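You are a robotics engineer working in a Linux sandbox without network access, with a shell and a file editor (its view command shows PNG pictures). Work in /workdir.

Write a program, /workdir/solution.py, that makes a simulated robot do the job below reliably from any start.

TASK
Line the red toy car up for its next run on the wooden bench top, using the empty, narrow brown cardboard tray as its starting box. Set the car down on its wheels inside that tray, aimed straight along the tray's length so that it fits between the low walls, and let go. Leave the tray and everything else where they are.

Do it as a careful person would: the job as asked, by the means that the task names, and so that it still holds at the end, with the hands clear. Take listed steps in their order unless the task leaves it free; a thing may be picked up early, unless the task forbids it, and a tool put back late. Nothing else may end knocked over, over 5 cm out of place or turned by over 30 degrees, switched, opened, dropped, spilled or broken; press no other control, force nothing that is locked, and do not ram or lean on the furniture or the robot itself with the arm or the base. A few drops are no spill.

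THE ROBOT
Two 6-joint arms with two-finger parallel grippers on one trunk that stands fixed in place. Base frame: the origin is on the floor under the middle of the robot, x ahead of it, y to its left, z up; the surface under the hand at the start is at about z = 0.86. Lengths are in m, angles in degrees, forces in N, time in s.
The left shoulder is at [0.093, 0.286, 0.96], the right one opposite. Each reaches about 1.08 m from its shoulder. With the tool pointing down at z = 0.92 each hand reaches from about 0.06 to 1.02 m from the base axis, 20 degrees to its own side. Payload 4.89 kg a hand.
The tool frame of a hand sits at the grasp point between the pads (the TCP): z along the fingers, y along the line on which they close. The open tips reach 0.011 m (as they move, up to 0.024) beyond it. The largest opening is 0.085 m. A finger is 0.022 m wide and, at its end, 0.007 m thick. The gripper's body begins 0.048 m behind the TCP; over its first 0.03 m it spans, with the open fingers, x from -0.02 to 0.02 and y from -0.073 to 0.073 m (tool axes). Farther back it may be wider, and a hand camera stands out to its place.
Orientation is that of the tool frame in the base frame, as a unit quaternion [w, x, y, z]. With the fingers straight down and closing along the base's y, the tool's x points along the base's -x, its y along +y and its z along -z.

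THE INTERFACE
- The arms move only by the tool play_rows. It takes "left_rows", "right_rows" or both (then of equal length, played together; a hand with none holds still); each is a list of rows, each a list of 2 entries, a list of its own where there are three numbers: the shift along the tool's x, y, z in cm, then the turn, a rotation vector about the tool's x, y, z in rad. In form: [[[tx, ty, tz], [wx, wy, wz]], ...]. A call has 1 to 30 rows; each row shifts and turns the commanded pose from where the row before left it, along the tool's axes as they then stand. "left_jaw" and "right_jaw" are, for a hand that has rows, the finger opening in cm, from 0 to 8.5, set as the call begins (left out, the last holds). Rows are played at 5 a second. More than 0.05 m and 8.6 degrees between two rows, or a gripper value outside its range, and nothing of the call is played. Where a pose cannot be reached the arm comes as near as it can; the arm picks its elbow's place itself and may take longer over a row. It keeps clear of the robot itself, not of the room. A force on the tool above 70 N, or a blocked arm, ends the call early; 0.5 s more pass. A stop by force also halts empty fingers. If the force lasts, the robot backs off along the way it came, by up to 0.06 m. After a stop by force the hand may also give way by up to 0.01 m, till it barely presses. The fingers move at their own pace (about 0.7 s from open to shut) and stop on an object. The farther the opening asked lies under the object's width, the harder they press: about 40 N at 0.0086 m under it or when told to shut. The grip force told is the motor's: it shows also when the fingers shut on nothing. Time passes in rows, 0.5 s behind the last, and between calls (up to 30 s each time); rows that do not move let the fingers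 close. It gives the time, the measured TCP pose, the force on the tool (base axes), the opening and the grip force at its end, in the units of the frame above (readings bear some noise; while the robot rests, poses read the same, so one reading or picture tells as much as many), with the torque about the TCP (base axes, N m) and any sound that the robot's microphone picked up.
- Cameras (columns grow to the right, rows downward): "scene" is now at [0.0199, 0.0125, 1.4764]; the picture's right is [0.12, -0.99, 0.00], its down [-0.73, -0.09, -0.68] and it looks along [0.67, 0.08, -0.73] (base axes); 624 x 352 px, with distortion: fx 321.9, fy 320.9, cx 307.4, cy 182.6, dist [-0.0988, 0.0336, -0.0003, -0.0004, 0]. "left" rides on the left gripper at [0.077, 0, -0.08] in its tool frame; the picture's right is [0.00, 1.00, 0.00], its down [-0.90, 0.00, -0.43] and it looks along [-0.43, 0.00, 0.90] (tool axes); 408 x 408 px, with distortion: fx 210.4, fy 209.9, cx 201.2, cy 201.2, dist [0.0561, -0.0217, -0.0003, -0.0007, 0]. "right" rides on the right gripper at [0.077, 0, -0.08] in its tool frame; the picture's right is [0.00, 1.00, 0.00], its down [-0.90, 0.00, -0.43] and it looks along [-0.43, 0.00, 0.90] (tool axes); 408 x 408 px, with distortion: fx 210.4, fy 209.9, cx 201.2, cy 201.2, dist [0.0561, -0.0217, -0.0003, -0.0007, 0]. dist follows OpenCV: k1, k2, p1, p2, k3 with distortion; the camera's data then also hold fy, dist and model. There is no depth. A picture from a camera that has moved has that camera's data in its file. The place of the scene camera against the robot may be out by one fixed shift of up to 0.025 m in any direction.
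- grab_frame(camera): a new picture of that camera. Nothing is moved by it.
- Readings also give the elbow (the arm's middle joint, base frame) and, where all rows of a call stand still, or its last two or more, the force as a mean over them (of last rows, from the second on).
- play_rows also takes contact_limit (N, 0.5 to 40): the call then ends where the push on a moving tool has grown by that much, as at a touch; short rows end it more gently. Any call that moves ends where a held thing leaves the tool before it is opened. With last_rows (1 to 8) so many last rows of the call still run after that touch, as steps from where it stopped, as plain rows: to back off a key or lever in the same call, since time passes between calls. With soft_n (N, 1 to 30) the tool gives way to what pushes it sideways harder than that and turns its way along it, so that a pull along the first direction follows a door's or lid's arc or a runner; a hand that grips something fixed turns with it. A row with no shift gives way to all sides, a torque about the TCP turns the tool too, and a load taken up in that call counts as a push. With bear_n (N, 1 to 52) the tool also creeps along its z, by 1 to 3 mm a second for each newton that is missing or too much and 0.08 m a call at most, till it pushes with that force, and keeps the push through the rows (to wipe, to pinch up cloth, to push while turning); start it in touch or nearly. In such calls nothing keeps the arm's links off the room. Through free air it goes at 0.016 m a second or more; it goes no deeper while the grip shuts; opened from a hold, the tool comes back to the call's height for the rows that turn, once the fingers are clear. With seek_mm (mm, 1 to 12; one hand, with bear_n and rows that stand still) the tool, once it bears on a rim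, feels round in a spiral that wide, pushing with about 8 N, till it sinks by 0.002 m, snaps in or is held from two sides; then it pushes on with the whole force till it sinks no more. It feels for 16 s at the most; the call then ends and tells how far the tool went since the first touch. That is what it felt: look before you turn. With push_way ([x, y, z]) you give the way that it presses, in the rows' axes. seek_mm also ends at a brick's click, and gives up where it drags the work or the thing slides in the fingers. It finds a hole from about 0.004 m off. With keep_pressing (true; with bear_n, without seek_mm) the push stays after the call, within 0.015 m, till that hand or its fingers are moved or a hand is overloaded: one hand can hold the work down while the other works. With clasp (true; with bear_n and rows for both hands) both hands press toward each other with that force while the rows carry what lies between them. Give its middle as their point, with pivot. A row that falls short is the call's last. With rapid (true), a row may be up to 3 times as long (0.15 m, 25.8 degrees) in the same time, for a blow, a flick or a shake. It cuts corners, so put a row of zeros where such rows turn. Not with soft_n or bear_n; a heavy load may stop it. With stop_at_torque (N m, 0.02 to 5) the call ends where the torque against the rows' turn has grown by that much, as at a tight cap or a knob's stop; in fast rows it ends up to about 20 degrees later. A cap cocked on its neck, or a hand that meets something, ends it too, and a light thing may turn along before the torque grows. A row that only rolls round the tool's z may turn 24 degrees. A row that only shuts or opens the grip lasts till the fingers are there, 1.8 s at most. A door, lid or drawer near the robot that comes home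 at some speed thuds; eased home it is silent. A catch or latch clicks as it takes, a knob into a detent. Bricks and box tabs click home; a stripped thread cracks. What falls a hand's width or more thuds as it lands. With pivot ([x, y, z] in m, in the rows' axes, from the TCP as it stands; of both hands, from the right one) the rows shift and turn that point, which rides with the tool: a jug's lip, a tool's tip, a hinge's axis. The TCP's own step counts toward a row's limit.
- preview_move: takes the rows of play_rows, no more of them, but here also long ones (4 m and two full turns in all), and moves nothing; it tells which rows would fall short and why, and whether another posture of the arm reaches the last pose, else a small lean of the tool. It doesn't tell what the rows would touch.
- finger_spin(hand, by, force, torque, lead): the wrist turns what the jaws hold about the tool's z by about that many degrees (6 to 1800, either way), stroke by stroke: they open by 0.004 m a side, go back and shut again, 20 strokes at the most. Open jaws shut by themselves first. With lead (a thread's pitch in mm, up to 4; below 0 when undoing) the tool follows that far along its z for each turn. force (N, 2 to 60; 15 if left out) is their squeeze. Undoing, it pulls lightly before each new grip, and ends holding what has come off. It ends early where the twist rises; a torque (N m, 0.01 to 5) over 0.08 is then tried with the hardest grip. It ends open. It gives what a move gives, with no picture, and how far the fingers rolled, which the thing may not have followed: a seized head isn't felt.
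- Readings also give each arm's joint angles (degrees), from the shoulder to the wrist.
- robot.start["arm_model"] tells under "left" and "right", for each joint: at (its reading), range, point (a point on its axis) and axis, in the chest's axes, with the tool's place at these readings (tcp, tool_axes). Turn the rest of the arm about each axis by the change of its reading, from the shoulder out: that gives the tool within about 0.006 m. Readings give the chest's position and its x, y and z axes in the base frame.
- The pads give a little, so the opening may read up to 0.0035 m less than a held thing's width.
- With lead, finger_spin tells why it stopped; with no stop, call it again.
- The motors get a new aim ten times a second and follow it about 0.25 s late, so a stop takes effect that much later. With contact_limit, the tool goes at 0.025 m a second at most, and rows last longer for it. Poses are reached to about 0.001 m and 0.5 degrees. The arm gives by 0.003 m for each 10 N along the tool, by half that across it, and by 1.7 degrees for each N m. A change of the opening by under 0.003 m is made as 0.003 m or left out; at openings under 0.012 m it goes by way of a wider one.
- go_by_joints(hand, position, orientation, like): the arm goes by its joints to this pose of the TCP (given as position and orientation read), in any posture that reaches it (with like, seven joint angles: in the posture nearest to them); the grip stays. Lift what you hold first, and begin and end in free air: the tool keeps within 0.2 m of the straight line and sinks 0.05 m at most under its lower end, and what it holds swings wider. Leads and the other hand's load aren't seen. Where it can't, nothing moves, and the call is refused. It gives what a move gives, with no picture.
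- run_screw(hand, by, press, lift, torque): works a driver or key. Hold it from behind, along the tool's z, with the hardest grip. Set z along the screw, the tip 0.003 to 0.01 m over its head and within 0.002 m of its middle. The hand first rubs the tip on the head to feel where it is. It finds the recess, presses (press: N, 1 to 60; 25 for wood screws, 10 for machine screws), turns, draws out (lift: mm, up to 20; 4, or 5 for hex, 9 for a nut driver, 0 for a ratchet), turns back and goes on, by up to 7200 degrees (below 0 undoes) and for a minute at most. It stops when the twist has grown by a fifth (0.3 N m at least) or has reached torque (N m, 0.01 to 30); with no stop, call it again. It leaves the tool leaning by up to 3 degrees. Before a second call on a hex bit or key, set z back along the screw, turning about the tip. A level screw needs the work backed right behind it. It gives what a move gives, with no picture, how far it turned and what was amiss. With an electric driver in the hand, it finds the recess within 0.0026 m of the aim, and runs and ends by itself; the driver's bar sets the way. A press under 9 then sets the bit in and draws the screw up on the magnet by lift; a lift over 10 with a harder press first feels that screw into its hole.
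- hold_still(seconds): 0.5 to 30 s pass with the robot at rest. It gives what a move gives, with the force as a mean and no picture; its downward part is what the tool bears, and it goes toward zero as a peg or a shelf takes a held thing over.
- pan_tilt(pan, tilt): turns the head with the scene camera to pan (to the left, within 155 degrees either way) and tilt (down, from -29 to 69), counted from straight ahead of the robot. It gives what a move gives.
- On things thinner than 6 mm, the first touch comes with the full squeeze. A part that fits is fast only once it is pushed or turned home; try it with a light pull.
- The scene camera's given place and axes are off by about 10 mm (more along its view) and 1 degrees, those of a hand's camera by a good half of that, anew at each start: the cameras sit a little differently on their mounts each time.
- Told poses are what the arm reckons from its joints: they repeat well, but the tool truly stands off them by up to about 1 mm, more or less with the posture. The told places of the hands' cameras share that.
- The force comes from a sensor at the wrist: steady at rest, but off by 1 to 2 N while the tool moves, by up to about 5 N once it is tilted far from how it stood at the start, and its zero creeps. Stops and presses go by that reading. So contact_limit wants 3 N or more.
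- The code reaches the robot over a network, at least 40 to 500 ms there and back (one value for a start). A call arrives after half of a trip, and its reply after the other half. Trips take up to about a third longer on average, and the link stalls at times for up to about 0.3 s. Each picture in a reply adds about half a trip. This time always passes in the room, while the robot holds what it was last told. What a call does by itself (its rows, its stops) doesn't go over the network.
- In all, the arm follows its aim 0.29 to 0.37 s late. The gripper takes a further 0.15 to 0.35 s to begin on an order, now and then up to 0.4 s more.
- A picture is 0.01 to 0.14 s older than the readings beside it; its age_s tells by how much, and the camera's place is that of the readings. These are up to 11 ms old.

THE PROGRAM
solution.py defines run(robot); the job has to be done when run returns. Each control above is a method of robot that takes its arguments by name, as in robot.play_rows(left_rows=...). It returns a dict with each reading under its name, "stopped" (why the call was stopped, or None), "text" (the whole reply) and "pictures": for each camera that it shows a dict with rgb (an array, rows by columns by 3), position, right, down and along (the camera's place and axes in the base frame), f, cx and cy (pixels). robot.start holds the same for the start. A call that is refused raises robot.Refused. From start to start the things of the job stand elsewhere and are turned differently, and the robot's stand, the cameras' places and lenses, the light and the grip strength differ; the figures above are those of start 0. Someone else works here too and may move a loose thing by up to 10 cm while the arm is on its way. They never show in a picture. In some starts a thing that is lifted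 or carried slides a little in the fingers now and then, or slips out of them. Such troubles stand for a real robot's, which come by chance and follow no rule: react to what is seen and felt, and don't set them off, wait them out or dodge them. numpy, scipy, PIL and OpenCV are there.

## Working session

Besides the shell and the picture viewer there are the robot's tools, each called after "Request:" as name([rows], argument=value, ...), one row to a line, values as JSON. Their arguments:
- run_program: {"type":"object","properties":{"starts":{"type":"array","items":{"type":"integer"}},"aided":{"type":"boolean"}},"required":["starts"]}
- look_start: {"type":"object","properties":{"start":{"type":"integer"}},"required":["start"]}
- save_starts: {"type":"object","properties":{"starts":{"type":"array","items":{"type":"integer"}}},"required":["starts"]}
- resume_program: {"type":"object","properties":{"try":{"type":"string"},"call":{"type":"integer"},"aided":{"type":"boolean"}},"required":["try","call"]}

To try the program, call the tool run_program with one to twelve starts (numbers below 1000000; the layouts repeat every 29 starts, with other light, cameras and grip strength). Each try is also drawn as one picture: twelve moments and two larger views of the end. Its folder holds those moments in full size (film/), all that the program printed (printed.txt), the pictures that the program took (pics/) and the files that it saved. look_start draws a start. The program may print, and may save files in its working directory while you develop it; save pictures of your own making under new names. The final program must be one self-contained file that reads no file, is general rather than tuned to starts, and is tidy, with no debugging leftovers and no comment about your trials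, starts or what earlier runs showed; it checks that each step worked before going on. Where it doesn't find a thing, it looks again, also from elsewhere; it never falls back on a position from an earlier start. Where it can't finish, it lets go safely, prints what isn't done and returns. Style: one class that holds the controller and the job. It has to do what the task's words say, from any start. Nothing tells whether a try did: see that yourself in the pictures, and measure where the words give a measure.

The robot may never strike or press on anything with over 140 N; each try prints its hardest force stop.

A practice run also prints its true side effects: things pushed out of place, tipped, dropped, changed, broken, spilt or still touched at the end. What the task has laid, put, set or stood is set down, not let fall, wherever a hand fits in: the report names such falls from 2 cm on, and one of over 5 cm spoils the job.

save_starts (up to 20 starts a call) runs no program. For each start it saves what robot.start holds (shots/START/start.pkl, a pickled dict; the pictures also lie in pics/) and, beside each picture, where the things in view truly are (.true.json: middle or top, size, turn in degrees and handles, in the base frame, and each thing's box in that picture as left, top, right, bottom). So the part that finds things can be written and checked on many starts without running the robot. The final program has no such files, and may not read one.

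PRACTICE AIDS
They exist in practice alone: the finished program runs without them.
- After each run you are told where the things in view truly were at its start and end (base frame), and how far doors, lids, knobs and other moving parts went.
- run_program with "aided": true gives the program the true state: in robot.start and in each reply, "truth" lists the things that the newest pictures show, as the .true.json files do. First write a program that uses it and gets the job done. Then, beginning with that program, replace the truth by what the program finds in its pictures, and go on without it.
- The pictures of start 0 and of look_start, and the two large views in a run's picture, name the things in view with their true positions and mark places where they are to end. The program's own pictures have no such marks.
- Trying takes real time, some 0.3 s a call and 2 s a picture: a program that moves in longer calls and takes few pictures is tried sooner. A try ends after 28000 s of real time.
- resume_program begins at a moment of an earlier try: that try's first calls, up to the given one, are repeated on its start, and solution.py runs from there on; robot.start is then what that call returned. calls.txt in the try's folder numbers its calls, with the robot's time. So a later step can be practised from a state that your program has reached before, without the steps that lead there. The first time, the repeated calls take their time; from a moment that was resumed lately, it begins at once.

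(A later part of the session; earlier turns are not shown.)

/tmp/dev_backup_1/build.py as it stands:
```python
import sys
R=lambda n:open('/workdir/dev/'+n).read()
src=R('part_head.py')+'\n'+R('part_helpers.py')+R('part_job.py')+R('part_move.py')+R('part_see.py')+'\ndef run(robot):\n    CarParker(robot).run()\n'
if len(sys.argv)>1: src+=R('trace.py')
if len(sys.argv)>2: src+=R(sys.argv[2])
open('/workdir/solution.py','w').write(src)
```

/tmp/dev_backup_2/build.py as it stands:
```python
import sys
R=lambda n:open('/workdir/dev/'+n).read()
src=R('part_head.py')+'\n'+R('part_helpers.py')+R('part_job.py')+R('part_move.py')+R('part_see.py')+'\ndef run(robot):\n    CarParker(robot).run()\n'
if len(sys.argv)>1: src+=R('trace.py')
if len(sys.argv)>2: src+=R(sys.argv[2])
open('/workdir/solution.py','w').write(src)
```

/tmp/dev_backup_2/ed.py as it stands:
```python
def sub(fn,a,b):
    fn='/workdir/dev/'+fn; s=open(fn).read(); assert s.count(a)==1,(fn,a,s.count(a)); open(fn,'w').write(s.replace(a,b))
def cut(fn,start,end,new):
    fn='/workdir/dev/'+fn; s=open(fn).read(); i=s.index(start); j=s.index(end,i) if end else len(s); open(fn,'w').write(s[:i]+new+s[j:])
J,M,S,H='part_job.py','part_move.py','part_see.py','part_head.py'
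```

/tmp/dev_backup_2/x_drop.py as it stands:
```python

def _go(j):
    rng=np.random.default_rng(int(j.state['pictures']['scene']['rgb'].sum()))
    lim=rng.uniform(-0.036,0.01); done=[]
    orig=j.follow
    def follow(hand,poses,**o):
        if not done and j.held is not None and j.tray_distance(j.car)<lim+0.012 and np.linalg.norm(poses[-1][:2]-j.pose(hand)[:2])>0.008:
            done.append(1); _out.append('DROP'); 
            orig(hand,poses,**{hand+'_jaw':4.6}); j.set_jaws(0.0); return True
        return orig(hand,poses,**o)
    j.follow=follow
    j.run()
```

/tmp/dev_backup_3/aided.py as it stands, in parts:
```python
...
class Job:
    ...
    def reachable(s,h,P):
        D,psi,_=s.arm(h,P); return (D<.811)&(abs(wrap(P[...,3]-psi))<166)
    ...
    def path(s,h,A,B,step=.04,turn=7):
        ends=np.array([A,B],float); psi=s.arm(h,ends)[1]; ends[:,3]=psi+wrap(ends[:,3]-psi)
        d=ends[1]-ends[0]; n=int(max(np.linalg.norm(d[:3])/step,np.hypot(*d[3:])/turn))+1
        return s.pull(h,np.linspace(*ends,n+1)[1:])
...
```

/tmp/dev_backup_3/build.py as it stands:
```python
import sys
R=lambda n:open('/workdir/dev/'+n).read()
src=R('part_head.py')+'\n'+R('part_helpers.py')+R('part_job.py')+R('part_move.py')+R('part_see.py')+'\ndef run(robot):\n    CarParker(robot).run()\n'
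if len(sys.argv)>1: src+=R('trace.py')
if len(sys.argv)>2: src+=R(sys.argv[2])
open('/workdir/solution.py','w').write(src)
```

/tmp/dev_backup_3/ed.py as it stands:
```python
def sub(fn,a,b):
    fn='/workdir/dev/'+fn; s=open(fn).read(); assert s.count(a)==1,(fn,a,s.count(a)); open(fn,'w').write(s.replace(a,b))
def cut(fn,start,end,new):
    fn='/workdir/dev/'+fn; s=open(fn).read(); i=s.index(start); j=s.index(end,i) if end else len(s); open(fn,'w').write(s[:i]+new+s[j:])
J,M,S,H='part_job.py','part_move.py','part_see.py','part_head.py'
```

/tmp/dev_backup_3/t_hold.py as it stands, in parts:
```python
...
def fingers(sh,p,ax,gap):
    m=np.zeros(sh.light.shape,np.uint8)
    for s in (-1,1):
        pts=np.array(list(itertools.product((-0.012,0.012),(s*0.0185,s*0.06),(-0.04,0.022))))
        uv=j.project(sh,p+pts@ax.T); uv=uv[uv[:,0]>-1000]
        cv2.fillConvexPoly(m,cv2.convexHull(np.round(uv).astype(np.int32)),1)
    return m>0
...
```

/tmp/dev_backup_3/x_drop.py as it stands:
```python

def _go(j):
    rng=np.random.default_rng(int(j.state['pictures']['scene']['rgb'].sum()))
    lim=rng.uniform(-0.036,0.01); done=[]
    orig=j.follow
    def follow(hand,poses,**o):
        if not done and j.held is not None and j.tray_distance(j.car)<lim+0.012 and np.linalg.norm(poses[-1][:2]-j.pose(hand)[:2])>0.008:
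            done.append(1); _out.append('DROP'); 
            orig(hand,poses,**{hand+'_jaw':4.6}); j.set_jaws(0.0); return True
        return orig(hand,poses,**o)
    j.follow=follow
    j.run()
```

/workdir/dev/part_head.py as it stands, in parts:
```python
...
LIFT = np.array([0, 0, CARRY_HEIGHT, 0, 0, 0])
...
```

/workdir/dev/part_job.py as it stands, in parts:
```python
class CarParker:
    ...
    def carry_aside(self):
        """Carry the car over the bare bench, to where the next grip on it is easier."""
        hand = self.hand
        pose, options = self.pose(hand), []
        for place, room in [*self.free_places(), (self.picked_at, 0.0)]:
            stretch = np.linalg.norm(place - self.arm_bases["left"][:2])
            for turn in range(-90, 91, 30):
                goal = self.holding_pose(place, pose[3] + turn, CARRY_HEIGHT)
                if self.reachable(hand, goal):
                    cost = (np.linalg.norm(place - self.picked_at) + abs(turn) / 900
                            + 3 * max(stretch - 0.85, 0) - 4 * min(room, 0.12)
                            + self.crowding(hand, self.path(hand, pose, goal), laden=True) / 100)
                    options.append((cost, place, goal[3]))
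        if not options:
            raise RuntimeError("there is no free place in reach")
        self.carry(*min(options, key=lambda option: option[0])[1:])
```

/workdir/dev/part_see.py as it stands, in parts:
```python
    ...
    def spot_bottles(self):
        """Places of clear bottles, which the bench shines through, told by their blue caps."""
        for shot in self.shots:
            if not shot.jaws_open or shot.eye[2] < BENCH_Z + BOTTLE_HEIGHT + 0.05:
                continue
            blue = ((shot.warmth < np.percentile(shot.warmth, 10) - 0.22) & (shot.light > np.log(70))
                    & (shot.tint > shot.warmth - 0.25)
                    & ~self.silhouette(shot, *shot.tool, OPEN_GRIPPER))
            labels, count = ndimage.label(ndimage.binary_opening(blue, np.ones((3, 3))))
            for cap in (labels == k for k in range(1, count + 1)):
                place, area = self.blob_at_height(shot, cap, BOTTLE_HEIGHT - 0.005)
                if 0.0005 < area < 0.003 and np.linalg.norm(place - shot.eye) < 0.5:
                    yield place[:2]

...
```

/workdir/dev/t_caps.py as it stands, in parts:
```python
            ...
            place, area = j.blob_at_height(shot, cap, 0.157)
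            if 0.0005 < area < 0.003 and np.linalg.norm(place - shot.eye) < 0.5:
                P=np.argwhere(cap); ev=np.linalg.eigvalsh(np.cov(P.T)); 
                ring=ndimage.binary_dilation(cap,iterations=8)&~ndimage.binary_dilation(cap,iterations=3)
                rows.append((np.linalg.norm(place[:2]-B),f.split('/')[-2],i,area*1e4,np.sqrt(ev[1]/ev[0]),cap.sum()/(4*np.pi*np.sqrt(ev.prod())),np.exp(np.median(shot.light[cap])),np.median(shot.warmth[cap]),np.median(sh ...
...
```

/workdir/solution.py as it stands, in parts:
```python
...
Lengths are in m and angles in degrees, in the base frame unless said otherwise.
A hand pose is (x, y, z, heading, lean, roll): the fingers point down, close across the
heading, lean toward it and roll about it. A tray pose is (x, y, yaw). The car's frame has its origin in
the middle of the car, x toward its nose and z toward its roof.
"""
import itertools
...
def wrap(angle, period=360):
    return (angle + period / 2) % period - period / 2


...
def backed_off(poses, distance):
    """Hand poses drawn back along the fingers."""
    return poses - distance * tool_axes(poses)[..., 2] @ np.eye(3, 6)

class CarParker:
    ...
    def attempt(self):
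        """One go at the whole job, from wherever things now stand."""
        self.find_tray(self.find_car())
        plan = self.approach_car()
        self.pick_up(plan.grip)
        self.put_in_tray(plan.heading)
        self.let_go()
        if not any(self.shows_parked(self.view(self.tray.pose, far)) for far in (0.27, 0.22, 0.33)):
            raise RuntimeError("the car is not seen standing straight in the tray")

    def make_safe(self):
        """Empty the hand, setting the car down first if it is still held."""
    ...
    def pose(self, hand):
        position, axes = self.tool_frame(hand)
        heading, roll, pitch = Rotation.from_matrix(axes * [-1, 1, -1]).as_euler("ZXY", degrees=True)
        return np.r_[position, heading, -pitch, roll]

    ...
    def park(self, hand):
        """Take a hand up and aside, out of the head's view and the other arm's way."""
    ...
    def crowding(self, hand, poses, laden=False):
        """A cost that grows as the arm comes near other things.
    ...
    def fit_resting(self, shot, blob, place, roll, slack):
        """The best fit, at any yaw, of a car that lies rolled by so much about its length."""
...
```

```bash
cd /workdir/dev && cat > /tmp/e2.py <<'EOF'
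import sys; sys.path.insert(0,'/workdir/dev')
from ed import *
sub(S,'''                if 0.0005 < area < 0.003 and np.linalg.norm(place - shot.eye) < 0.5:
                    yield place[:2]
''','''                narrow, wide = np.sqrt(np.linalg.eigvalsh(np.cov(np.nonzero(cap))))
                if (0.0005 < area < 0.003 and wide < 2 * narrow
                        and np.linalg.norm(place - shot.eye) < 0.5):
                    yield place[:2]
''')
sub(S,'told by their blue caps."""','told by their round blue caps."""')
sub(J,'''                if self.reachable(hand, goal):
                    cost = (np.linalg''','''                if self.reachable(hand, goal - LIFT / 2):
                    cost = (np.linalg''')
EOF
python3 /tmp/e2.py && sed -i "s/^MODES=.*/MODES=['tray0','car0','car1']/" x_move.py && python3 build.py dev x_move.py && python3 t_map2.py ../runs/016_start59 28
```

```text
28 left -14 [  0.666   0.09    0.906 143.      0.      0.   ] []
```

Request:
run_program(starts=[68,70,71,72,74,75,76,77,78], aided=true)

```text
start 68: the program ran to its end; ended at 55 s after 44 calls; force stops 0; side effects: none; picture: runs/017_start68/film.png
truly, at the start (base frame, m): toy car middle [0.798, 0.001, 0.891], turned 48.0 degrees; egg tray top [0.668, 0.231, 0.864], turned -172.0 degrees; sponge middle [0.575, -0.165, 0.876]; egg boiler start button middle [0.718, -0.149, 0.894], slid to -0.0 (shut 0.0, open 0.002); rubber duck middle [0.594, 0.028, 0.898], turned 135.0 degrees; egg boiler lid middle [0.778, -0.227, 0.974], turned to -0.0 degrees (shut 0.0, open 105.0); egg tray middle [0.668, 0.231, 0.871], turned -172.0 degrees; egg boiler middle [0.778, -0.226, 0.897], turned -135.0 degrees
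truly, at the end (base frame, m): toy car middle [0.669, 0.234, 0.895], turned 8.0 degrees; egg tray middle [0.668, 0.231, 0.871], turned -172.0 degrees; rubber duck middle [0.594, 0.028, 0.898], turned 135.0 degrees; egg boiler start button middle [0.718, -0.149, 0.894], slid to -0.0 (shut 0.0, open 0.002); sponge middle [0.575, -0.165, 0.876]; right bench top drawer middle [0.691, -0.048, 0.704], slid to 0.0 (shut 0.0, open 0.52)
truly, parts that move: egg boiler start button slides from 0 (shut) to 2 (open) mm: -0 at the start, -0 to -0 on the way, -0 at the end; egg boiler lid turns from 0 (shut) to 105 (open) degrees: -0 at the start, -0 to -0 on the way, -0 at the end; right bench top drawer slides from 0 (shut) to 520 (open) mm: 0 at the start, 0 to 0 on the way, 0 at the end
MODE car0 [-0.023  0.096  0.   ] -22
Done: the car stands on its wheels in the tray, along its length.

start 70: the program ran to its end; ended at 69 s after 46 calls; force stops 0; side effects: none; picture: runs/017_start70/film.png
truly, at the start (base frame, m): toy car middle [0.937, -0.021, 0.891], turned -144.0 degrees; egg tray top [0.859, 0.118, 0.864], turned 78.0 degrees; sponge middle [0.61, -0.2, 0.876]; egg tray middle [0.859, 0.118, 0.871], turned 78.0 degrees; rubber duck middle [0.687, -0.064, 0.898], turned 135.0 degrees; egg boiler start button middle [0.753, -0.185, 0.894], slid to -0.0 (shut 0.0, open 0.002); egg boiler lid middle [0.813, -0.262, 0.974], turned to -0.0 degrees (shut 0.0, open 105.0)
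truly, at the end (base frame, m): toy car middle [0.858, 0.116, 0.895], turned -102.0 degrees; egg tray top [0.859, 0.118, 0.864], turned 78.0 degrees; egg tray middle [0.859, 0.118, 0.871], turned 78.0 degrees; rubber duck middle [0.687, -0.064, 0.898], turned 135.0 degrees; lid middle [1.045, -0.182, 1.013], turned -135.0 degrees; kitchen scale middle [1.117, 0.382, 0.869], turned 135.0 degrees; buckwheat dispenser crank middle [1.254, 0.09, 1.065], turned to 0.0 degrees (shut 0.0, open 360.0); china bowl middle [1.229, 0.171, 0.888], turned 135.0 degrees; bottle of boiled water middle [1.045, -0.182, 0.939], turned -135.0 degrees; egg boiler lid middle [0.813, -0.262, 0.974], turned to -0.0 degrees (shut 0.0, open 105.0); sugar box middle [1.179, -0.076, 0.87], turned -135.0 degrees; right bench top drawer middle [0.727, -0.083, 0.704], slid to 0.0 (shut 0.0, open 0.52); sponge middle [0.61, -0.2, 0.876]
truly, parts that move: egg boiler start button slides from 0 (shut) to 2 (open) mm: -0 at the start, -0 to -0 on the way, -0 at the end; egg boiler lid turns from 0 (shut) to 105 (open) degrees: -0 at the start, -0 to -0 on the way, -0 at the end; buckwheat dispenser crank turns from 0 (shut) to 360 (open) degrees: 0 at the start, 0 to 0 on the way, 0 at the end; right bench top drawer slides from 0 (shut) to 520 (open) mm: 0 at the start, 0 to 0 on the way, 0 at the end
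MODE car1 [-0.002 -0.047  0.   ] -18
Done: the car stands on its wheels in the tray, along its length.

start 71: the program ran to its end; ended at 73 s after 48 calls; force stops 0; side effects: none; picture: runs/017_start71/film.png
truly, at the start (base frame, m): toy car middle [0.759, 0.096, 0.891], turned -50.0 degrees; egg tray top [0.707, 0.255, 0.864], turned -135.0 degrees; sponge middle [0.575, -0.165, 0.876]; rubber duck middle [0.523, 0.099, 0.898], turned 135.0 degrees; egg boiler start button middle [0.718, -0.149, 0.894], slid to -0.0 (shut 0.0, open 0.002); egg boiler lid middle [0.778, -0.227, 0.974], turned to -0.0 degrees (shut 0.0, open 105.0); egg tray middle [0.707, 0.255, 0.871], turned -135.0 degrees; egg boiler middle [0.778, -0.226, 0.897], turned -135.0 degrees
truly, at the end (base frame, m): toy car middle [0.71, 0.255, 0.895], turned -135.0 degrees; egg tray top [0.707, 0.255, 0.864], turned -135.0 degrees; egg tray middle [0.707, 0.255, 0.871], turned -135.0 degrees; rubber duck middle [0.523, 0.099, 0.898], turned 135.0 degrees; kitchen scale middle [1.082, 0.417, 0.869], turned 135.0 degrees; sponge middle [0.575, -0.165, 0.876]
truly, parts that move: egg boiler start button slides from 0 (shut) to 2 (open) mm: -0 at the start, -0 to -0 on the way, -0 at the end; egg boiler lid turns from 0 (shut) to 105 (open) degrees: -0 at the start, -0 to -0 on the way, -0 at the end; right bench top drawer slides from 0 (shut) to 520 (open) mm: 0 at the start, 0 to 0 on the way, 0 at the end; buckwheat dispenser crank turns from 0 (shut) to 360 (open) degrees: 0 at the start, 0 to 0 on the way, 0 at the end
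MODE car0 [0.016 0.069 0.   ] 8
Done: the car stands on its wheels in the tray, along its length.

start 72: the program ran to its end; ended at 78 s after 47 calls; force stops 0; side effects: none; picture: runs/017_start72/film.png
truly, at the start (base frame, m): toy car middle [0.902, -0.073, 0.891], turned -57.0 degrees; egg tray top [0.795, 0.121, 0.864], turned 78.0 degrees; sponge middle [0.646, -0.235, 0.876]; rubber duck middle [0.719, -0.097, 0.898], turned 135.0 degrees; egg boiler start button middle [0.788, -0.22, 0.894], slid to -0.0 (shut 0.0, open 0.002); egg boiler lid middle [0.849, -0.297, 0.974], turned to -0.0 degrees (shut 0.0, open 105.0); egg tray middle [0.795, 0.121, 0.871], turned 78.0 degrees; egg boiler middle [0.849, -0.297, 0.897], turned -135.0 degrees
truly, at the end (base frame, m): toy car middle [0.796, 0.121, 0.895], turned -102.0 degrees; egg tray top [0.796, 0.121, 0.864], turned 79.0 degrees; egg tray middle [0.796, 0.121, 0.871], turned 79.0 degrees; rubber duck middle [0.719, -0.097, 0.898], turned 135.0 degrees; kitchen scale middle [1.153, 0.346, 0.869], turned 135.0 degrees; sponge middle [0.646, -0.235, 0.876]; right bench top drawer middle [0.762, -0.119, 0.704], slid to 0.0 (shut 0.0, open 0.52)
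truly, parts that move: egg boiler start button slides from 0 (shut) to 2 (open) mm: -0 at the start, -0 to -0 on the way, -0 at the end; egg boiler lid turns from 0 (shut) to 105 (open) degrees: -0 at the start, -0 to -0 on the way, -0 at the end; right bench top drawer slides from 0 (shut) to 520 (open) mm: 0 at the start, 0 to 0 on the way, 0 at the end; kitchen scale tare button slides from 0 (shut) to 2 (open) mm: -0 at the start, -0 to -0 on the way, -0 at the end
MODE tray0 [0.011 0.075 0.   ] -7
Done: the car stands on its wheels in the tray, along its length.

start 74: the program ran to its end; ended at 60 s after 49 calls; force stops 0; side effects: none; picture: runs/017_start74/film.png
truly, at the start (base frame, m): toy car middle [0.892, 0.065, 0.891], turned 59.0 degrees; egg tray top [0.768, 0.209, 0.864], turned 7.0 degrees; sponge middle [0.646, -0.235, 0.876]; rubber duck middle [0.582, 0.04, 0.898], turned 135.0 degrees; egg boiler start button middle [0.788, -0.22, 0.894], slid to -0.0 (shut 0.0, open 0.002); egg boiler lid middle [0.849, -0.297, 0.974], turned to -0.0 degrees (shut 0.0, open 105.0); egg boiler middle [0.849, -0.297, 0.897], turned -135.0 degrees; egg tray middle [0.768, 0.209, 0.871], turned 7.0 degrees
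truly, at the end (base frame, m): toy car middle [0.766, 0.209, 0.895], turned 7.0 degrees; egg tray middle [0.768, 0.209, 0.871], turned 7.0 degrees; rubber duck middle [0.582, 0.04, 0.898], turned 135.0 degrees; kitchen scale middle [1.153, 0.346, 0.869], turned 135.0 degrees; sponge middle [0.646, -0.235, 0.876]
truly, parts that move: egg boiler start button slides from 0 (shut) to 2 (open) mm: -0 at the start, -0 to -0 on the way, -0 at the end; egg boiler lid turns from 0 (shut) to 105 (open) degrees: -0 at the start, -0 to -0 on the way, -0 at the end; kitchen scale tare button slides from 0 (shut) to 2 (open) mm: -0 at the start, -0 to -0 on the way, -0 at the end; right bench top drawer slides from 0 (shut) to 520 (open) mm: 0 at the start, 0 to 0 on the way, 0 at the end; buckwheat dispenser crank turns from 0 (shut) to 360 (open) degrees: 0 at the start, 0 to 0 on the way, 0 at the end
MODE car1 [ 0.064 -0.006  0.   ] -11
Done: the car stands on its wheels in the tray, along its length.

start 75: the program ran to its end; ended at 64 s after 47 calls; force stops 0; side effects: none; picture: runs/017_start75/film.png
truly, at the start (base frame, m): toy car middle [0.798, -0.004, 0.891], turned 89.0 degrees; egg tray top [0.692, 0.187, 0.864], turned 53.0 degrees; sponge middle [0.575, -0.165, 0.876]; rubber duck middle [0.574, -0.034, 0.898], turned 135.0 degrees; egg boiler start button middle [0.718, -0.149, 0.894], slid to -0.0 (shut 0.0, open 0.002); egg boiler lid middle [0.778, -0.227, 0.974], turned to -0.0 degrees (shut 0.0, open 105.0); egg boiler middle [0.778, -0.226, 0.897], turned -135.0 degrees; egg tray middle [0.692, 0.187, 0.871], turned 53.0 degrees; egg boiler plug middle [0.864, -0.454, 1.03], turned -135.0 degrees
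truly, at the end (base frame, m): toy car middle [0.691, 0.186, 0.895], turned 53.0 degrees; egg tray top [0.692, 0.187, 0.864], turned 53.0 degrees; egg tray middle [0.692, 0.187, 0.871], turned 53.0 degrees; rubber duck middle [0.574, -0.034, 0.898], turned 135.0 degrees; right bench top drawer middle [0.691, -0.048, 0.704], slid to 0.0 (shut 0.0, open 0.52); sponge middle [0.575, -0.165, 0.876]
truly, parts that move: egg boiler start button slides from 0 (shut) to 2 (open) mm: -0 at the start, -0 to -0 on the way, -0 at the end; egg boiler lid turns from 0 (shut) to 105 (open) degrees: -0 at the start, -0 to -0 on the way, -0 at the end; right bench top drawer slides from 0 (shut) to 520 (open) mm: 0 at the start, 0 to 0 on the way, 0 at the end
MODE car1 [-0.041  0.012  0.   ] 20
Done: the car stands on its wheels in the tray, along its length.

start 76: the program ran to its end; ended at 89 s after 44 calls; force stops 0; side effects: none; picture: runs/017_start76/film.png
truly, at the start (base frame, m): toy car middle [0.876, -0.037, 0.891], turned -23.0 degrees; egg tray top [0.754, 0.165, 0.864], turned -115.0 degrees; egg tray middle [0.754, 0.165, 0.871], turned -115.0 degrees; sponge middle [0.61, -0.2, 0.876]; rubber duck middle [0.621, -0.058, 0.898], turned 135.0 degrees; egg boiler lid middle [0.813, -0.262, 0.974], turned to -0.0 degrees (shut 0.0, open 105.0); egg boiler start button middle [0.753, -0.185, 0.894], slid to -0.0 (shut 0.0, open 0.002); egg boiler middle [0.813, -0.262, 0.897], turned -135.0 degrees
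truly, at the end (base frame, m): toy car middle [0.754, 0.168, 0.895], turned 65.0 degrees; egg tray top [0.754, 0.165, 0.864], turned -115.0 degrees; egg tray middle [0.754, 0.165, 0.871], turned -115.0 degrees; rubber duck middle [0.621, -0.058, 0.898], turned 135.0 degrees; kitchen scale middle [1.117, 0.382, 0.869], turned 135.0 degrees; sponge middle [0.61, -0.2, 0.876]; right bench top drawer middle [0.727, -0.083, 0.704], slid to 0.0 (shut 0.0, open 0.52)
truly, parts that move: egg boiler lid turns from 0 (shut) to 105 (open) degrees: -0 at the start, -0 to -0 on the way, -0 at the end; egg boiler start button slides from 0 (shut) to 2 (open) mm: -0 at the start, -0 to -0 on the way, -0 at the end; right bench top drawer slides from 0 (shut) to 520 (open) mm: 0 at the start, 0 to 0 on the way, 0 at the end
MODE car0 [0.013 0.036 0.   ] -24
Done: the car stands on its wheels in the tray, along its length.

start 77: the program ran to its end; ended at 57 s after 46 calls; force stops 0; side effects: none; picture: runs/017_start77/film.png
truly, at the start (base frame, m): toy car middle [0.861, 0.121, 0.891], turned 52.0 degrees; egg tray top [0.737, 0.341, 0.864], turned -123.0 degrees; sponge middle [0.61, -0.129, 0.876]; rubber duck middle [0.54, 0.153, 0.898], turned 135.0 degrees; egg boiler start button middle [0.753, -0.114, 0.894], slid to -0.0 (shut 0.0, open 0.002); egg tray middle [0.737, 0.341, 0.871], turned -123.0 degrees; egg boiler lid middle [0.813, -0.191, 0.974], turned to -0.0 degrees (shut 0.0, open 105.0); egg boiler middle [0.813, -0.191, 0.897], turned -135.0 degrees
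truly, at the end (base frame, m): toy car middle [0.737, 0.342, 0.895], turned 58.0 degrees; egg tray top [0.737, 0.341, 0.864], turned -123.0 degrees; egg tray middle [0.737, 0.341, 0.871], turned -123.0 degrees; rubber duck middle [0.54, 0.153, 0.898], turned 135.0 degrees; kitchen scale middle [1.117, 0.453, 0.869], turned 135.0 degrees
truly, parts that move: egg boiler start button slides from 0 (shut) to 2 (open) mm: -0 at the start, -0 to -0 on the way, -0 at the end; egg boiler lid turns from 0 (shut) to 105 (open) degrees: -0 at the start, -0 to -0 on the way, -0 at the end; kitchen scale tare button slides from 0 (shut) to 2 (open) mm: -0 at the start, -0 to -0 on the way, -0 at the end; right bench top drawer slides from 0 (shut) to 520 (open) mm: 0 at the start, 0 to 0 on the way, 0 at the end; buckwheat dispenser crank turns from 0 (shut) to 360 (open) degrees: 0 at the start, 0 to 0 on the way, 0 at the end
MODE tray0 [ 0.05  -0.051  0.   ] -9
Done: the car stands on its wheels in the tray, along its length.

start 78: the program ran to its end; ended at 72 s after 54 calls; force stops 0; side effects: none; picture: runs/017_start78/film.png
truly, at the start (base frame, m): toy car middle [0.905, -0.088, 0.891], turned 149.0 degrees; egg tray top [0.768, 0.11, 0.864], turned -69.0 degrees; sponge middle [0.646, -0.235, 0.876]; rubber duck middle [0.643, -0.107, 0.898], turned 135.0 degrees; egg boiler start button middle [0.788, -0.22, 0.894], slid to -0.0 (shut 0.0, open 0.002); egg boiler lid middle [0.849, -0.297, 0.974], turned to -0.0 degrees (shut 0.0, open 105.0); egg tray middle [0.768, 0.11, 0.871], turned -69.0 degrees; egg boiler middle [0.849, -0.297, 0.897], turned -135.0 degrees
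truly, at the end (base frame, m): toy car middle [0.768, 0.113, 0.895], turned 111.0 degrees; egg tray top [0.768, 0.11, 0.864], turned -69.0 degrees; egg tray middle [0.768, 0.11, 0.871], turned -69.0 degrees; rubber duck middle [0.643, -0.107, 0.898], turned 135.0 degrees; egg boiler lid middle [0.849, -0.297, 0.974], turned to -0.0 degrees (shut 0.0, open 105.0); right bench top drawer middle [0.762, -0.119, 0.704], slid to 0.0 (shut 0.0, open 0.52); egg boiler middle [0.849, -0.297, 0.897], turned -135.0 degrees; lid middle [1.08, -0.218, 1.013], turned -135.0 degrees; bottle of boiled water middle [1.08, -0.218, 0.939], turned -135.0 degrees
truly, parts that move: egg boiler start button slides from 0 (shut) to 2 (open) mm: -0 at the start, -0 to -0 on the way, -0 at the end; egg boiler lid turns from 0 (shut) to 105 (open) degrees: -0 at the start, -0 to -0 on the way, -0 at the end; right bench top drawer slides from 0 (shut) to 520 (open) mm: 0 at the start, 0 to 0 on the way, 0 at the end; buckwheat dispenser crank turns from 0 (shut) to 360 (open) degrees: 0 at the start, 0 to 0 on the way, 0 at the end
MODE car1 [0.03 0.05 0.  ] 14
Done: the car stands on its wheels in the tray, along its length.
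```

```bash
cd /workdir/dev && python3 summ.py 017 | cut -c1-220; python3 build.py && awk 'length>100{print FILENAME":"FNR": "length": "$0}' ../solution.py; python3 -m pyflakes ../solution.py 2>&1 | head; python3 - <<'EOF'
import re
s=open('/workdir/solution.py').read()
for n in re.findall(r'def (\w+)',s)+re.findall(r'\b([A-Z][A-Z_]{2,})\b',s):
    if len(re.findall(r'\b'+n+r'\b',s))<2: print('unused',n)
EOF
```

```text
017_start68 pics 18 hang (16, 23) clr [0.67, 0.7, 0.74, 0.59] [0.67, 0.58] spotcost 38 minov 0.83 corr 0
      clear  ('left cost -12', '48.43   0.     0.')
017_start70 pics 18 hang (15, 16) clr [0.69, 0.57, 0.59, 0.38] [0.68, 0.54] spotcost 40 minov 0.81 corr 0
      clear boiler 34@6 ('left cost 38', '-144.612  -25.      10.')
017_start71 pics 20 hang (15, 16) clr [0.66, 0.75, 0.72, 0.51] [0.65, 0.62] spotcost 25 minov 0.78 corr 0
      clear  ('left cost -8', '129.762   0.      0.')
017_start72 pics 19 hang (17, 18) clr [0.61, 0.64, 0.66, 0.28] [0.72, 0.55, 0.57] spotcost 46 minov 0.81 corr 0
      clear  ('left cost 8', '122.767 -20.      0.')
017_start74 pics 20 hang (14, 15) clr [0.8, 0.79, 0.9, 0.66] [0.8, 0.76] spotcost 47 minov 0.83 corr 0
      clear  ('left cost 2', '58.632  0.    -5.')
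017_start75 pics 19 hang (15, 15) clr [0.63, 0.48, 0.67, 0.49] [0.63, 0.68] spotcost 65 minov 0.75 corr 0
      clear boiler 29@8 ('left cost -12', '89.839  0.     0.')
017_start76 pics 17 hang (17, 17) clr [0.61, 0.63, 0.63, 0.47] [0.61, 0.64] spotcost 23 minov 0.76 corr 0
      clear  ('left cost 6', '-22.574  10.      0.')
017_start77 pics 19 hang (15, 16) clr [0.63, 0.55, 0.68, 0.49] [0.68, 0.62, 0.64] spotcost 42 minov 0.77 corr 0
      clear  ('left cost -12', '52.099  0.     0.')
017_start78 pics 22 hang (14, 15) clr [0.77, 0.63, 0.79, 0.63] [0.78, 0.71] spotcost 28 minov 0.87 corr 0
      clear boiler 45@8 ('right cost 1', '148.998   0.     -5.')
../solution.py:5: 104: heading, lean toward it and roll about it. A tray pose is (x, y, yaw). The car's frame has its origin in
../solution.py:249: 101:         """Close in on the car, looking and planning anew until it stands just before the fingers."""
../solution.py:359: 102:             if np.linalg.norm(way[-1, :3] - pose[:3]) < 0.004 and abs(wrap(way[-1, 3] - pose[3])) < 2:
../solution.py:447: 101:         return np.array(self.state[hand + "_position"]), Rotation.from_quat([x, y, z, w]).as_matrix()
../solution.py:451: 101:         heading, roll, pitch = Rotation.from_matrix(axes * [-1, 1, -1]).as_euler("ZXY", degrees=True)
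../solution.py:612: 102:             cost += self.crowding(hand, np.array([backed_off(grip, d) for d in (0, 0.05, 0.1, 0.15)]))
../solution.py:635: 101:         return SimpleNamespace(middle=position + axes @ self.held.middle, axes=axes @ self.held.axes)
../solution.py:849: 103:                 askew = min((self.fit_resting(shot, blob, place, roll, [0.03, 0.03, 0.008, 15, 10, 30])
../solution.py:1019: 101:         """Places of clear bottles, which the bench shines through, told by their round blue caps."""
../solution.py:1023: 101:             blue = ((shot.warmth < np.percentile(shot.warmth, 10) - 0.22) & (shot.light > np.log(70))
python3.13: No module named pyflakes
unused __init__
unused INTER_LINEAR
unused RETR_EXTERNAL
unused CHAIN_APPROX_NONE
```

```bash
cd /workdir/dev && cat > /tmp/e3.py <<'EOF'
import sys; sys.path.insert(0,'/workdir/dev')
from ed import *
sub(H,'''A hand pose is (x, y, z, heading, lean, roll): the fingers point down, close across the
heading, lean toward it and roll about it. A tray pose is (x, y, yaw). The car's frame has its origin in
the middle of the car, x toward its nose and z toward its roof.
''','''A hand pose is (x, y, z, heading, lean, roll): the fingers point down, close across the
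heading, lean toward it and roll about it. A tray pose is (x, y, yaw). The car's frame has
its origin in the middle of the car, x toward its nose and z toward its roof.
''')
sub(J,'"""Close in on the car, looking and planning anew until it stands just before the fingers."""','"""Close in on the car, looking and planning anew, until it is just before the fingers."""')
sub(J,'''            if np.linalg.norm(way[-1, :3] - pose[:3]) < 0.004 and abs(wrap(way[-1, 3] - pose[3])) < 2:
''','''            left = way[-1] - pose
            if np.linalg.norm(left[:3]) < 0.004 and abs(wrap(left[3])) < 2:
'''.replace('left','rest'))
sub(M,'''        return np.array(self.state[hand + "_position"]), Rotation.from_quat([x, y, z, w]).as_matrix()
''','''        axes = Rotation.from_quat([x, y, z, w]).as_matrix()
        return np.array(self.state[hand + "_position"]), axes
''')
sub(M,'''        heading, roll, pitch = Rotation.from_matrix(axes * [-1, 1, -1]).as_euler("ZXY", degrees=True)
''','''        turn = Rotation.from_matrix(axes * [-1, 1, -1])
        heading, roll, pitch = turn.as_euler("ZXY", degrees=True)
''')
sub(M,'''            cost += self.crowding(hand, np.array([backed_off(grip, d) for d in (0, 0.05, 0.1, 0.15)]))
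''','''            approach = np.array([backed_off(grip, distance) for distance in (0, 0.05, 0.1, 0.15)])
            cost += self.crowding(hand, approach)
''')
sub(M,'''        return SimpleNamespace(middle=position + axes @ self.held.middle, axes=axes @ self.held.axes)
''','''        held = self.held
        return SimpleNamespace(middle=position + axes @ held.middle, axes=axes @ held.axes)
''')
sub(S,'''                askew = min((self.fit_resting(shot, blob, place, roll, [0.03, 0.03, 0.008, 15, 10, 30])
''','''                slack = [0.03, 0.03, 0.008, 15, 10, 30]
                askew = min((self.fit_resting(shot, blob, place, roll, slack)
''')
sub(S,'"""Places of clear bottles, which the bench shines through, told by their round blue caps."""','"""Places of clear bottles, which the bench shines through, told by round blue caps."""')
sub(S,'''            blue = ((shot.warmth < np.percentile(shot.warmth, 10) - 0.22) & (shot.light > np.log(70))
                    & (shot.tint > shot.warmth - 0.25)
''','''            blue = ((shot.warmth < np.percentile(shot.warmth, 10) - 0.22)
                    & (shot.light > np.log(70)) & (shot.tint > shot.warmth - 0.25)
''')
sub(J,'''            raise RuntimeError("the car is not seen standing straight in the tray")
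''','''            raise RuntimeError("the car is not seen standing straight in the tray")
        self.park(self.hand)
''')
EOF
python3 /tmp/e3.py && python3 build.py && awk 'length>100{print FILENAME":"FNR": "length": "$0}' ../solution.py; sed -n 60,112p ../solution.py; grep -n -B3 -A1 "^    # ---\|^def run" ../solution.py; python3 build.py dev x_drop.py
```

```text
HAND_BALLS = np.array([(0, 0.048, 0, 0.016), (0, -0.048, 0, 0.016), (0, 0.052, -0.05, 0.025),
                       (0, -0.052, -0.05, 0.025), (0.077, 0, -0.088, 0.028), (0, 0, -0.10, 0.045),
                       (0, 0, -0.17, 0.045), (0, 0, -HAND_LENGTH, 0.065)])

CARRY_HEIGHT = 0.046  # of the wheels over the bench: clear of the rim, yet no long way down
LIFT = np.array([0, 0, CARRY_HEIGHT, 0, 0, 0])
WHEELS_DOWN = (TRAY_FLOOR + TRAY_HEIGHT) / 2  # lower wheels are on the floor, not on the rim
END_MARGIN = 0.010  # to be seen between the parked car and the tray's end walls
LOOSE_GRIP = 0.032  # depth of the car's middle under the TCP at which only its roof is held
GOOD_FIT = 45  # cost of an outline fit up to which no other pose of the car is tried
ATTEMPTS = 8


def wrap(angle, period=360):
    return (angle + period / 2) % period - period / 2


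def turned(order, *angles):
    """Rotation matrices from Euler angles, which may be arrays."""
    angles = np.stack(np.broadcast_arrays(*angles), axis=-1)
    return Rotation.from_euler(order, angles, degrees=True).as_matrix()


def level_axes(yaw):
    return turned("ZY", yaw, 0.0)


def tool_axes(pose):
    return turned("ZXY", pose[..., 3], pose[..., 5], -pose[..., 4]) * [-1, 1, -1]


def yaw_of(axes):
    return float(np.degrees(np.arctan2(axes[1, 0], axes[0, 0])))


def outside_box(points, middle, yaw, half):
    """How far points (x, y) lie outside a rectangle; below zero inside it."""
    return (np.abs((points - middle) @ level_axes(yaw)[:2, :2]) - half).max(axis=-1)


def backed_off(poses, distance):
    """Hand poses drawn back along the fingers."""
    return poses - distance * tool_axes(poses)[..., 2] @ np.eye(3, 6)

class CarParker:
    """Finds the car and the tray, puts the one into the other, and checks the result."""

    def __init__(self, robot):
        self.robot, self.state = robot, robot.start
        chest = np.array(self.state["chest position"])
        self.arm_bases = {hand: chest + robot.start["arm_model"][hand]["point"][0] for hand in SIDE}
        self.profile = self.profile_distances()
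        self.mounts = {camera: np.zeros(4) for camera in (*SIDE, "scene")}
117-        for hand in SIDE:
118-            self.develop(hand, robot.start["pictures"][hand])
119-
120:    # ----------------------------------------------------------------- the job
121-
--
442-        if not options:
443-            raise RuntimeError("there is no free place in reach")
444-        self.carry(*min(options, key=lambda option: option[0])[1:])
445:    # ------------------------------------------------------------------ motion
446-
--
546-        if np.linalg.norm(pose[:3] - goal[:3]) > 0.01:
547-            self.move(hand, goal)
548-
549:    # ---------------------------------------------------------------- planning
550-
--
651-        pose[:3] = [*(place[:2] - car.middle[:2]), height - self.wheel_height(car)]
652-        return pose
653-
654:    # ---------------------------------------------------------------- pictures
655-
--
743-    def sample(image, uv):
744-        return cv2.remap(image.astype(np.float32), uv, None, cv2.INTER_LINEAR)
745-
746:    # ----------------------------------------------------------------- the car
747-
--
861-        return max((car for car in found if car.overlap > 0.35), key=lambda car: car.overlap,
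862-                   default=None)
863-
864:    # ---------------------------------------------------------------- the tray
865-
--
935-            hidden |= self.car_mask(shot, shot.car, wheels=True)
936-        return ndimage.binary_dilation(hidden, iterations=3)
937-
938:    # --------------------------------------------------------------- the bench
939-
--
1047-        return zip(places[roomy], room[roomy])
1048-
1049-
1050:def run(robot):
1051-    CarParker(robot).run()
```

Request:
run_program(starts=[79,81,82,83,85,86,87,88], aided=true)

```text
start 79: the program ran to its end; ended at 199 s after 119 calls; force stops 0; side effects: toy car tipped; picture: runs/018_start79/film.png
truly, at the start (base frame, m): toy car middle [0.786, 0.099, 0.891], turned 83.0 degrees; egg tray top [0.689, 0.231, 0.864], turned -120.0 degrees; rubber duck middle [0.551, 0.071, 0.898], turned 135.0 degrees; sponge middle [0.61, -0.2, 0.876]; egg tray middle [0.689, 0.231, 0.871], turned -120.0 degrees; egg boiler start button middle [0.753, -0.185, 0.894], slid to -0.0 (shut 0.0, open 0.002); egg boiler lid middle [0.813, -0.262, 0.974], turned to -0.0 degrees (shut 0.0, open 105.0)
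truly, at the end (base frame, m): toy car middle [0.81, 0.181, 0.889], turned 52.0 degrees; egg tray top [0.687, 0.233, 0.864], turned -120.0 degrees; egg tray middle [0.687, 0.233, 0.871], turned -120.0 degrees; rubber duck middle [0.551, 0.071, 0.898], turned 135.0 degrees; kitchen scale middle [1.117, 0.382, 0.869], turned 135.0 degrees; sponge middle [0.61, -0.2, 0.876]; lid middle [1.045, -0.182, 1.013], turned -135.0 degrees
truly, parts that move: egg boiler start button slides from 0 (shut) to 2 (open) mm: -0 at the start, -0 to -0 on the way, -0 at the end; egg boiler lid turns from 0 (shut) to 105 (open) degrees: -0 at the start, -0 to -0 on the way, -0 at the end; right bench top drawer slides from 0 (shut) to 520 (open) mm: 0 at the start, 0 to 0 on the way, 0 at the end
Setback: the car slipped out of the fingers
Setback: stopped in row 3 (left hand): the held thing left the tool; the commanded pose is now the measured one
Setback: the car has fallen over
Setback: the car has fallen over
Setback: the car has fallen over
Setback: the car has fallen over
Setback: the car has fallen over
Setback: the car has fallen over
Not done: the car is not lined up in the tray.

start 81: the program ran to its end; ended at 130 s after 70 calls; force stops 0; side effects: none; picture: runs/018_start81/film.png
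truly, at the start (base frame, m): toy car middle [1.03, 0.076, 0.891], turned 177.0 degrees; egg tray top [0.89, 0.285, 0.864], turned 111.0 degrees; sponge middle [0.61, -0.2, 0.876]; egg boiler start button middle [0.753, -0.185, 0.894], slid to -0.0 (shut 0.0, open 0.002); egg boiler lid middle [0.813, -0.262, 0.974], turned to -0.0 degrees (shut 0.0, open 105.0); rubber duck middle [0.75, 0.071, 0.898], turned 135.0 degrees; egg boiler middle [0.813, -0.262, 0.897], turned -135.0 degrees; right bench top drawer middle [0.727, -0.083, 0.704], slid to 0.0 (shut 0.0, open 0.52)
truly, at the end (base frame, m): toy car middle [0.892, 0.28, 0.895], turned 110.0 degrees; egg tray top [0.891, 0.282, 0.864], turned 109.0 degrees; sponge middle [0.61, -0.2, 0.876]
truly, parts that move: egg boiler start button slides from 0 (shut) to 2 (open) mm: -0 at the start, -0 to -0 on the way, -0 at the end; egg boiler lid turns from 0 (shut) to 105 (open) degrees: -0 at the start, -0 to -0 on the way, -0 at the end; right bench top drawer slides from 0 (shut) to 520 (open) mm: 0 at the start, 0 to 0 on the way, 0 at the end; buckwheat dispenser crank turns from 0 (shut) to 360 (open) degrees: 0 at the start, 0 to 0 on the way, 0 at the end; kitchen scale tare button slides from 0 (shut) to 2 (open) mm: -0 at the start, -0 to -0 on the way, -0 at the end
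Setback: the car slipped out of the fingers
Done: the car stands on its wheels in the tray, along its length.

start 82: the program ran to its end; ended at 134 s after 75 calls; force stops 0; side effects: none; picture: runs/018_start82/film.png
truly, at the start (base frame, m): toy car middle [0.878, -0.057, 0.891], turned 152.0 degrees; egg tray top [0.757, 0.165, 0.864], turned -55.0 degrees; sponge middle [0.61, -0.2, 0.876]; rubber duck middle [0.622, 0.001, 0.898], turned 135.0 degrees; egg boiler start button middle [0.753, -0.185, 0.894], slid to -0.0 (shut 0.0, open 0.002); egg boiler lid middle [0.813, -0.262, 0.974], turned to -0.0 degrees (shut 0.0, open 105.0); egg tray middle [0.757, 0.165, 0.871], turned -55.0 degrees; egg boiler middle [0.813, -0.262, 0.897], turned -135.0 degrees
truly, at the end (base frame, m): toy car middle [0.759, 0.162, 0.895], turned 126.0 degrees; egg tray top [0.754, 0.163, 0.864], turned -54.0 degrees; sponge middle [0.61, -0.2, 0.876]
truly, parts that move: egg boiler start button slides from 0 (shut) to 2 (open) mm: -0 at the start, -0 to -0 on the way, -0 at the end; egg boiler lid turns from 0 (shut) to 105 (open) degrees: -0 at the start, -0 to -0 on the way, -0 at the end; right bench top drawer slides from 0 (shut) to 520 (open) mm: 0 at the start, 0 to 0 on the way, 0 at the end
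Setback: the car slipped out of the fingers
Done: the car stands on its wheels in the tray, along its length.

start 83: the program ran to its end; ended at 110 s after 68 calls; force stops 0; side effects: none; picture: runs/018_start83/film.png
truly, at the start (base frame, m): toy car middle [0.82, 0.059, 0.891], turned -180.0 degrees; egg tray top [0.726, 0.207, 0.864], turned -128.0 degrees; rubber duck middle [0.581, 0.042, 0.898], turned 135.0 degrees; sponge middle [0.61, -0.2, 0.876]; egg boiler start button middle [0.753, -0.185, 0.894], slid to -0.0 (shut 0.0, open 0.002); egg boiler lid middle [0.813, -0.262, 0.974], turned to -0.0 degrees (shut 0.0, open 105.0); egg tray middle [0.726, 0.207, 0.871], turned -128.0 degrees
truly, at the end (base frame, m): toy car middle [0.717, 0.211, 0.895], turned -127.0 degrees; egg tray top [0.717, 0.212, 0.864], turned -128.0 degrees; sponge middle [0.61, -0.2, 0.876]
truly, parts that move: egg boiler start button slides from 0 (shut) to 2 (open) mm: -0 at the start, -0 to -0 on the way, -0 at the end; egg boiler lid turns from 0 (shut) to 105 (open) degrees: -0 at the start, -0 to -0 on the way, -0 at the end; right bench top drawer slides from 0 (shut) to 520 (open) mm: 0 at the start, 0 to 0 on the way, 0 at the end
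Setback: the car slipped out of the fingers
Done: the car stands on its wheels in the tray, along its length.

start 85: the program ran to its end; ended at 102 s after 66 calls; force stops 0; side effects: none; picture: runs/018_start85/film.png
truly, at the start (base frame, m): toy car middle [0.84, 0.057, 0.891], turned 58.0 degrees; egg tray top [0.733, 0.188, 0.864], turned -112.0 degrees; egg tray middle [0.733, 0.188, 0.871], turned -112.0 degrees; sponge middle [0.646, -0.235, 0.876]; rubber duck middle [0.597, 0.025, 0.898], turned 135.0 degrees; egg boiler start button middle [0.788, -0.22, 0.894], slid to -0.0 (shut 0.0, open 0.002); egg boiler lid middle [0.849, -0.297, 0.974], turned to -0.0 degrees (shut 0.0, open 105.0); egg boiler middle [0.849, -0.297, 0.897], turned -135.0 degrees
truly, at the end (base frame, m): toy car middle [0.731, 0.188, 0.895], turned 68.0 degrees; egg tray top [0.732, 0.187, 0.864], turned -111.0 degrees; sponge middle [0.646, -0.235, 0.876]
truly, parts that move: egg boiler start button slides from 0 (shut) to 2 (open) mm: -0 at the start, -0 to -0 on the way, -0 at the end; egg boiler lid turns from 0 (shut) to 105 (open) degrees: -0 at the start, -0 to -0 on the way, -0 at the end; right bench top drawer slides from 0 (shut) to 520 (open) mm: 0 at the start, 0 to 0 on the way, 0 at the end
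Setback: the car slipped out of the fingers
Done: the car stands on its wheels in the tray, along its length.

start 86: the program ran to its end; ended at 110 s after 71 calls; force stops 0; side effects: none; picture: runs/018_start86/film.png
truly, at the start (base frame, m): toy car middle [0.902, -0.055, 0.891], turned 102.0 degrees; egg tray top [0.757, 0.186, 0.864], turned 172.0 degrees; sponge middle [0.646, -0.235, 0.876]; rubber duck middle [0.602, 0.02, 0.898], turned 135.0 degrees; egg boiler start button middle [0.788, -0.22, 0.894], slid to -0.0 (shut 0.0, open 0.002); egg boiler lid middle [0.849, -0.297, 0.974], turned to -0.0 degrees (shut 0.0, open 105.0); egg tray middle [0.757, 0.186, 0.871], turned 172.0 degrees; egg boiler middle [0.849, -0.297, 0.897], turned -135.0 degrees; right bench top drawer middle [0.762, -0.119, 0.704], slid to 0.0 (shut 0.0, open 0.52)
truly, at the end (base frame, m): toy car middle [0.759, 0.187, 0.895], turned -7.0 degrees; sponge middle [0.646, -0.235, 0.876]
truly, parts that move: egg boiler start button slides from 0 (shut) to 2 (open) mm: -0 at the start, -0 to -0 on the way, -0 at the end; egg boiler lid turns from 0 (shut) to 105 (open) degrees: -0 at the start, -0 to -0 on the way, -0 at the end; right bench top drawer slides from 0 (shut) to 520 (open) mm: 0 at the start, 0 to 0 on the way, 0 at the end
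Setback: the car slipped out of the fingers
Done: the car stands on its wheels in the tray, along its length.

start 87: the program ran to its end; ended at 133 s after 70 calls; force stops 0; side effects: none; picture: runs/018_start87/film.png
truly, at the start (base frame, m): toy car middle [0.881, 0.127, 0.891], turned 59.0 degrees; egg tray top [0.808, 0.291, 0.864], turned 48.0 degrees; sponge middle [0.646, -0.165, 0.876]; rubber duck middle [0.634, 0.059, 0.898], turned 135.0 degrees; egg boiler start button middle [0.788, -0.149, 0.894], slid to -0.0 (shut 0.0, open 0.002)
truly, at the end (base frame, m): toy car middle [0.808, 0.29, 0.895], turned 49.0 degrees; egg tray top [0.808, 0.291, 0.864], turned 49.0 degrees
truly, parts that move: egg boiler start button slides from 0 (shut) to 2 (open) mm: -0 at the start, -0 to -0 on the way, -0 at the end; egg boiler lid turns from 0 (shut) to 105 (open) degrees: -0 at the start, -0 to -0 on the way, -0 at the end; kitchen scale tare button slides from 0 (shut) to 2 (open) mm: -0 at the start, -0 to -0 on the way, -0 at the end; right bench top drawer slides from 0 (shut) to 520 (open) mm: 0 at the start, 0 to 0 on the way, 0 at the end; buckwheat dispenser crank turns from 0 (shut) to 360 (open) degrees: 0 at the start, 0 to 0 on the way, 0 at the end
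Setback: the car slipped out of the fingers
Done: the car stands on its wheels in the tray, along its length.

start 88: the program ran to its end; ended at 111 s after 78 calls; force stops 0; side effects: none; picture: runs/018_start88/film.png
truly, at the start (base frame, m): toy car middle [0.847, 0.014, 0.891], turned 72.0 degrees; egg tray top [0.706, 0.182, 0.864], turned 134.0 degrees; sponge middle [0.61, -0.2, 0.876]; egg boiler start button middle [0.753, -0.185, 0.894], slid to -0.0 (shut 0.0, open 0.002); egg boiler lid middle [0.813, -0.262, 0.974], turned to -0.0 degrees (shut 0.0, open 105.0); rubber duck middle [0.559, 0.063, 0.898], turned 135.0 degrees; egg boiler middle [0.813, -0.262, 0.897], turned -135.0 degrees; egg tray middle [0.706, 0.182, 0.871], turned 134.0 degrees
truly, at the end (base frame, m): toy car middle [0.704, 0.185, 0.895], turned 135.0 degrees; egg tray top [0.702, 0.185, 0.864], turned 135.0 degrees; sponge middle [0.61, -0.2, 0.876]
truly, parts that move: egg boiler start button slides from 0 (shut) to 2 (open) mm: -0 at the start, -0 to -0 on the way, -0 at the end; egg boiler lid turns from 0 (shut) to 105 (open) degrees: -0 at the start, -0 to -0 on the way, -0 at the end; right bench top drawer slides from 0 (shut) to 520 (open) mm: 0 at the start, 0 to 0 on the way, 0 at the end
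Setback: the car slipped out of the fingers
Done: the car stands on its wheels in the tray, along its length.
```

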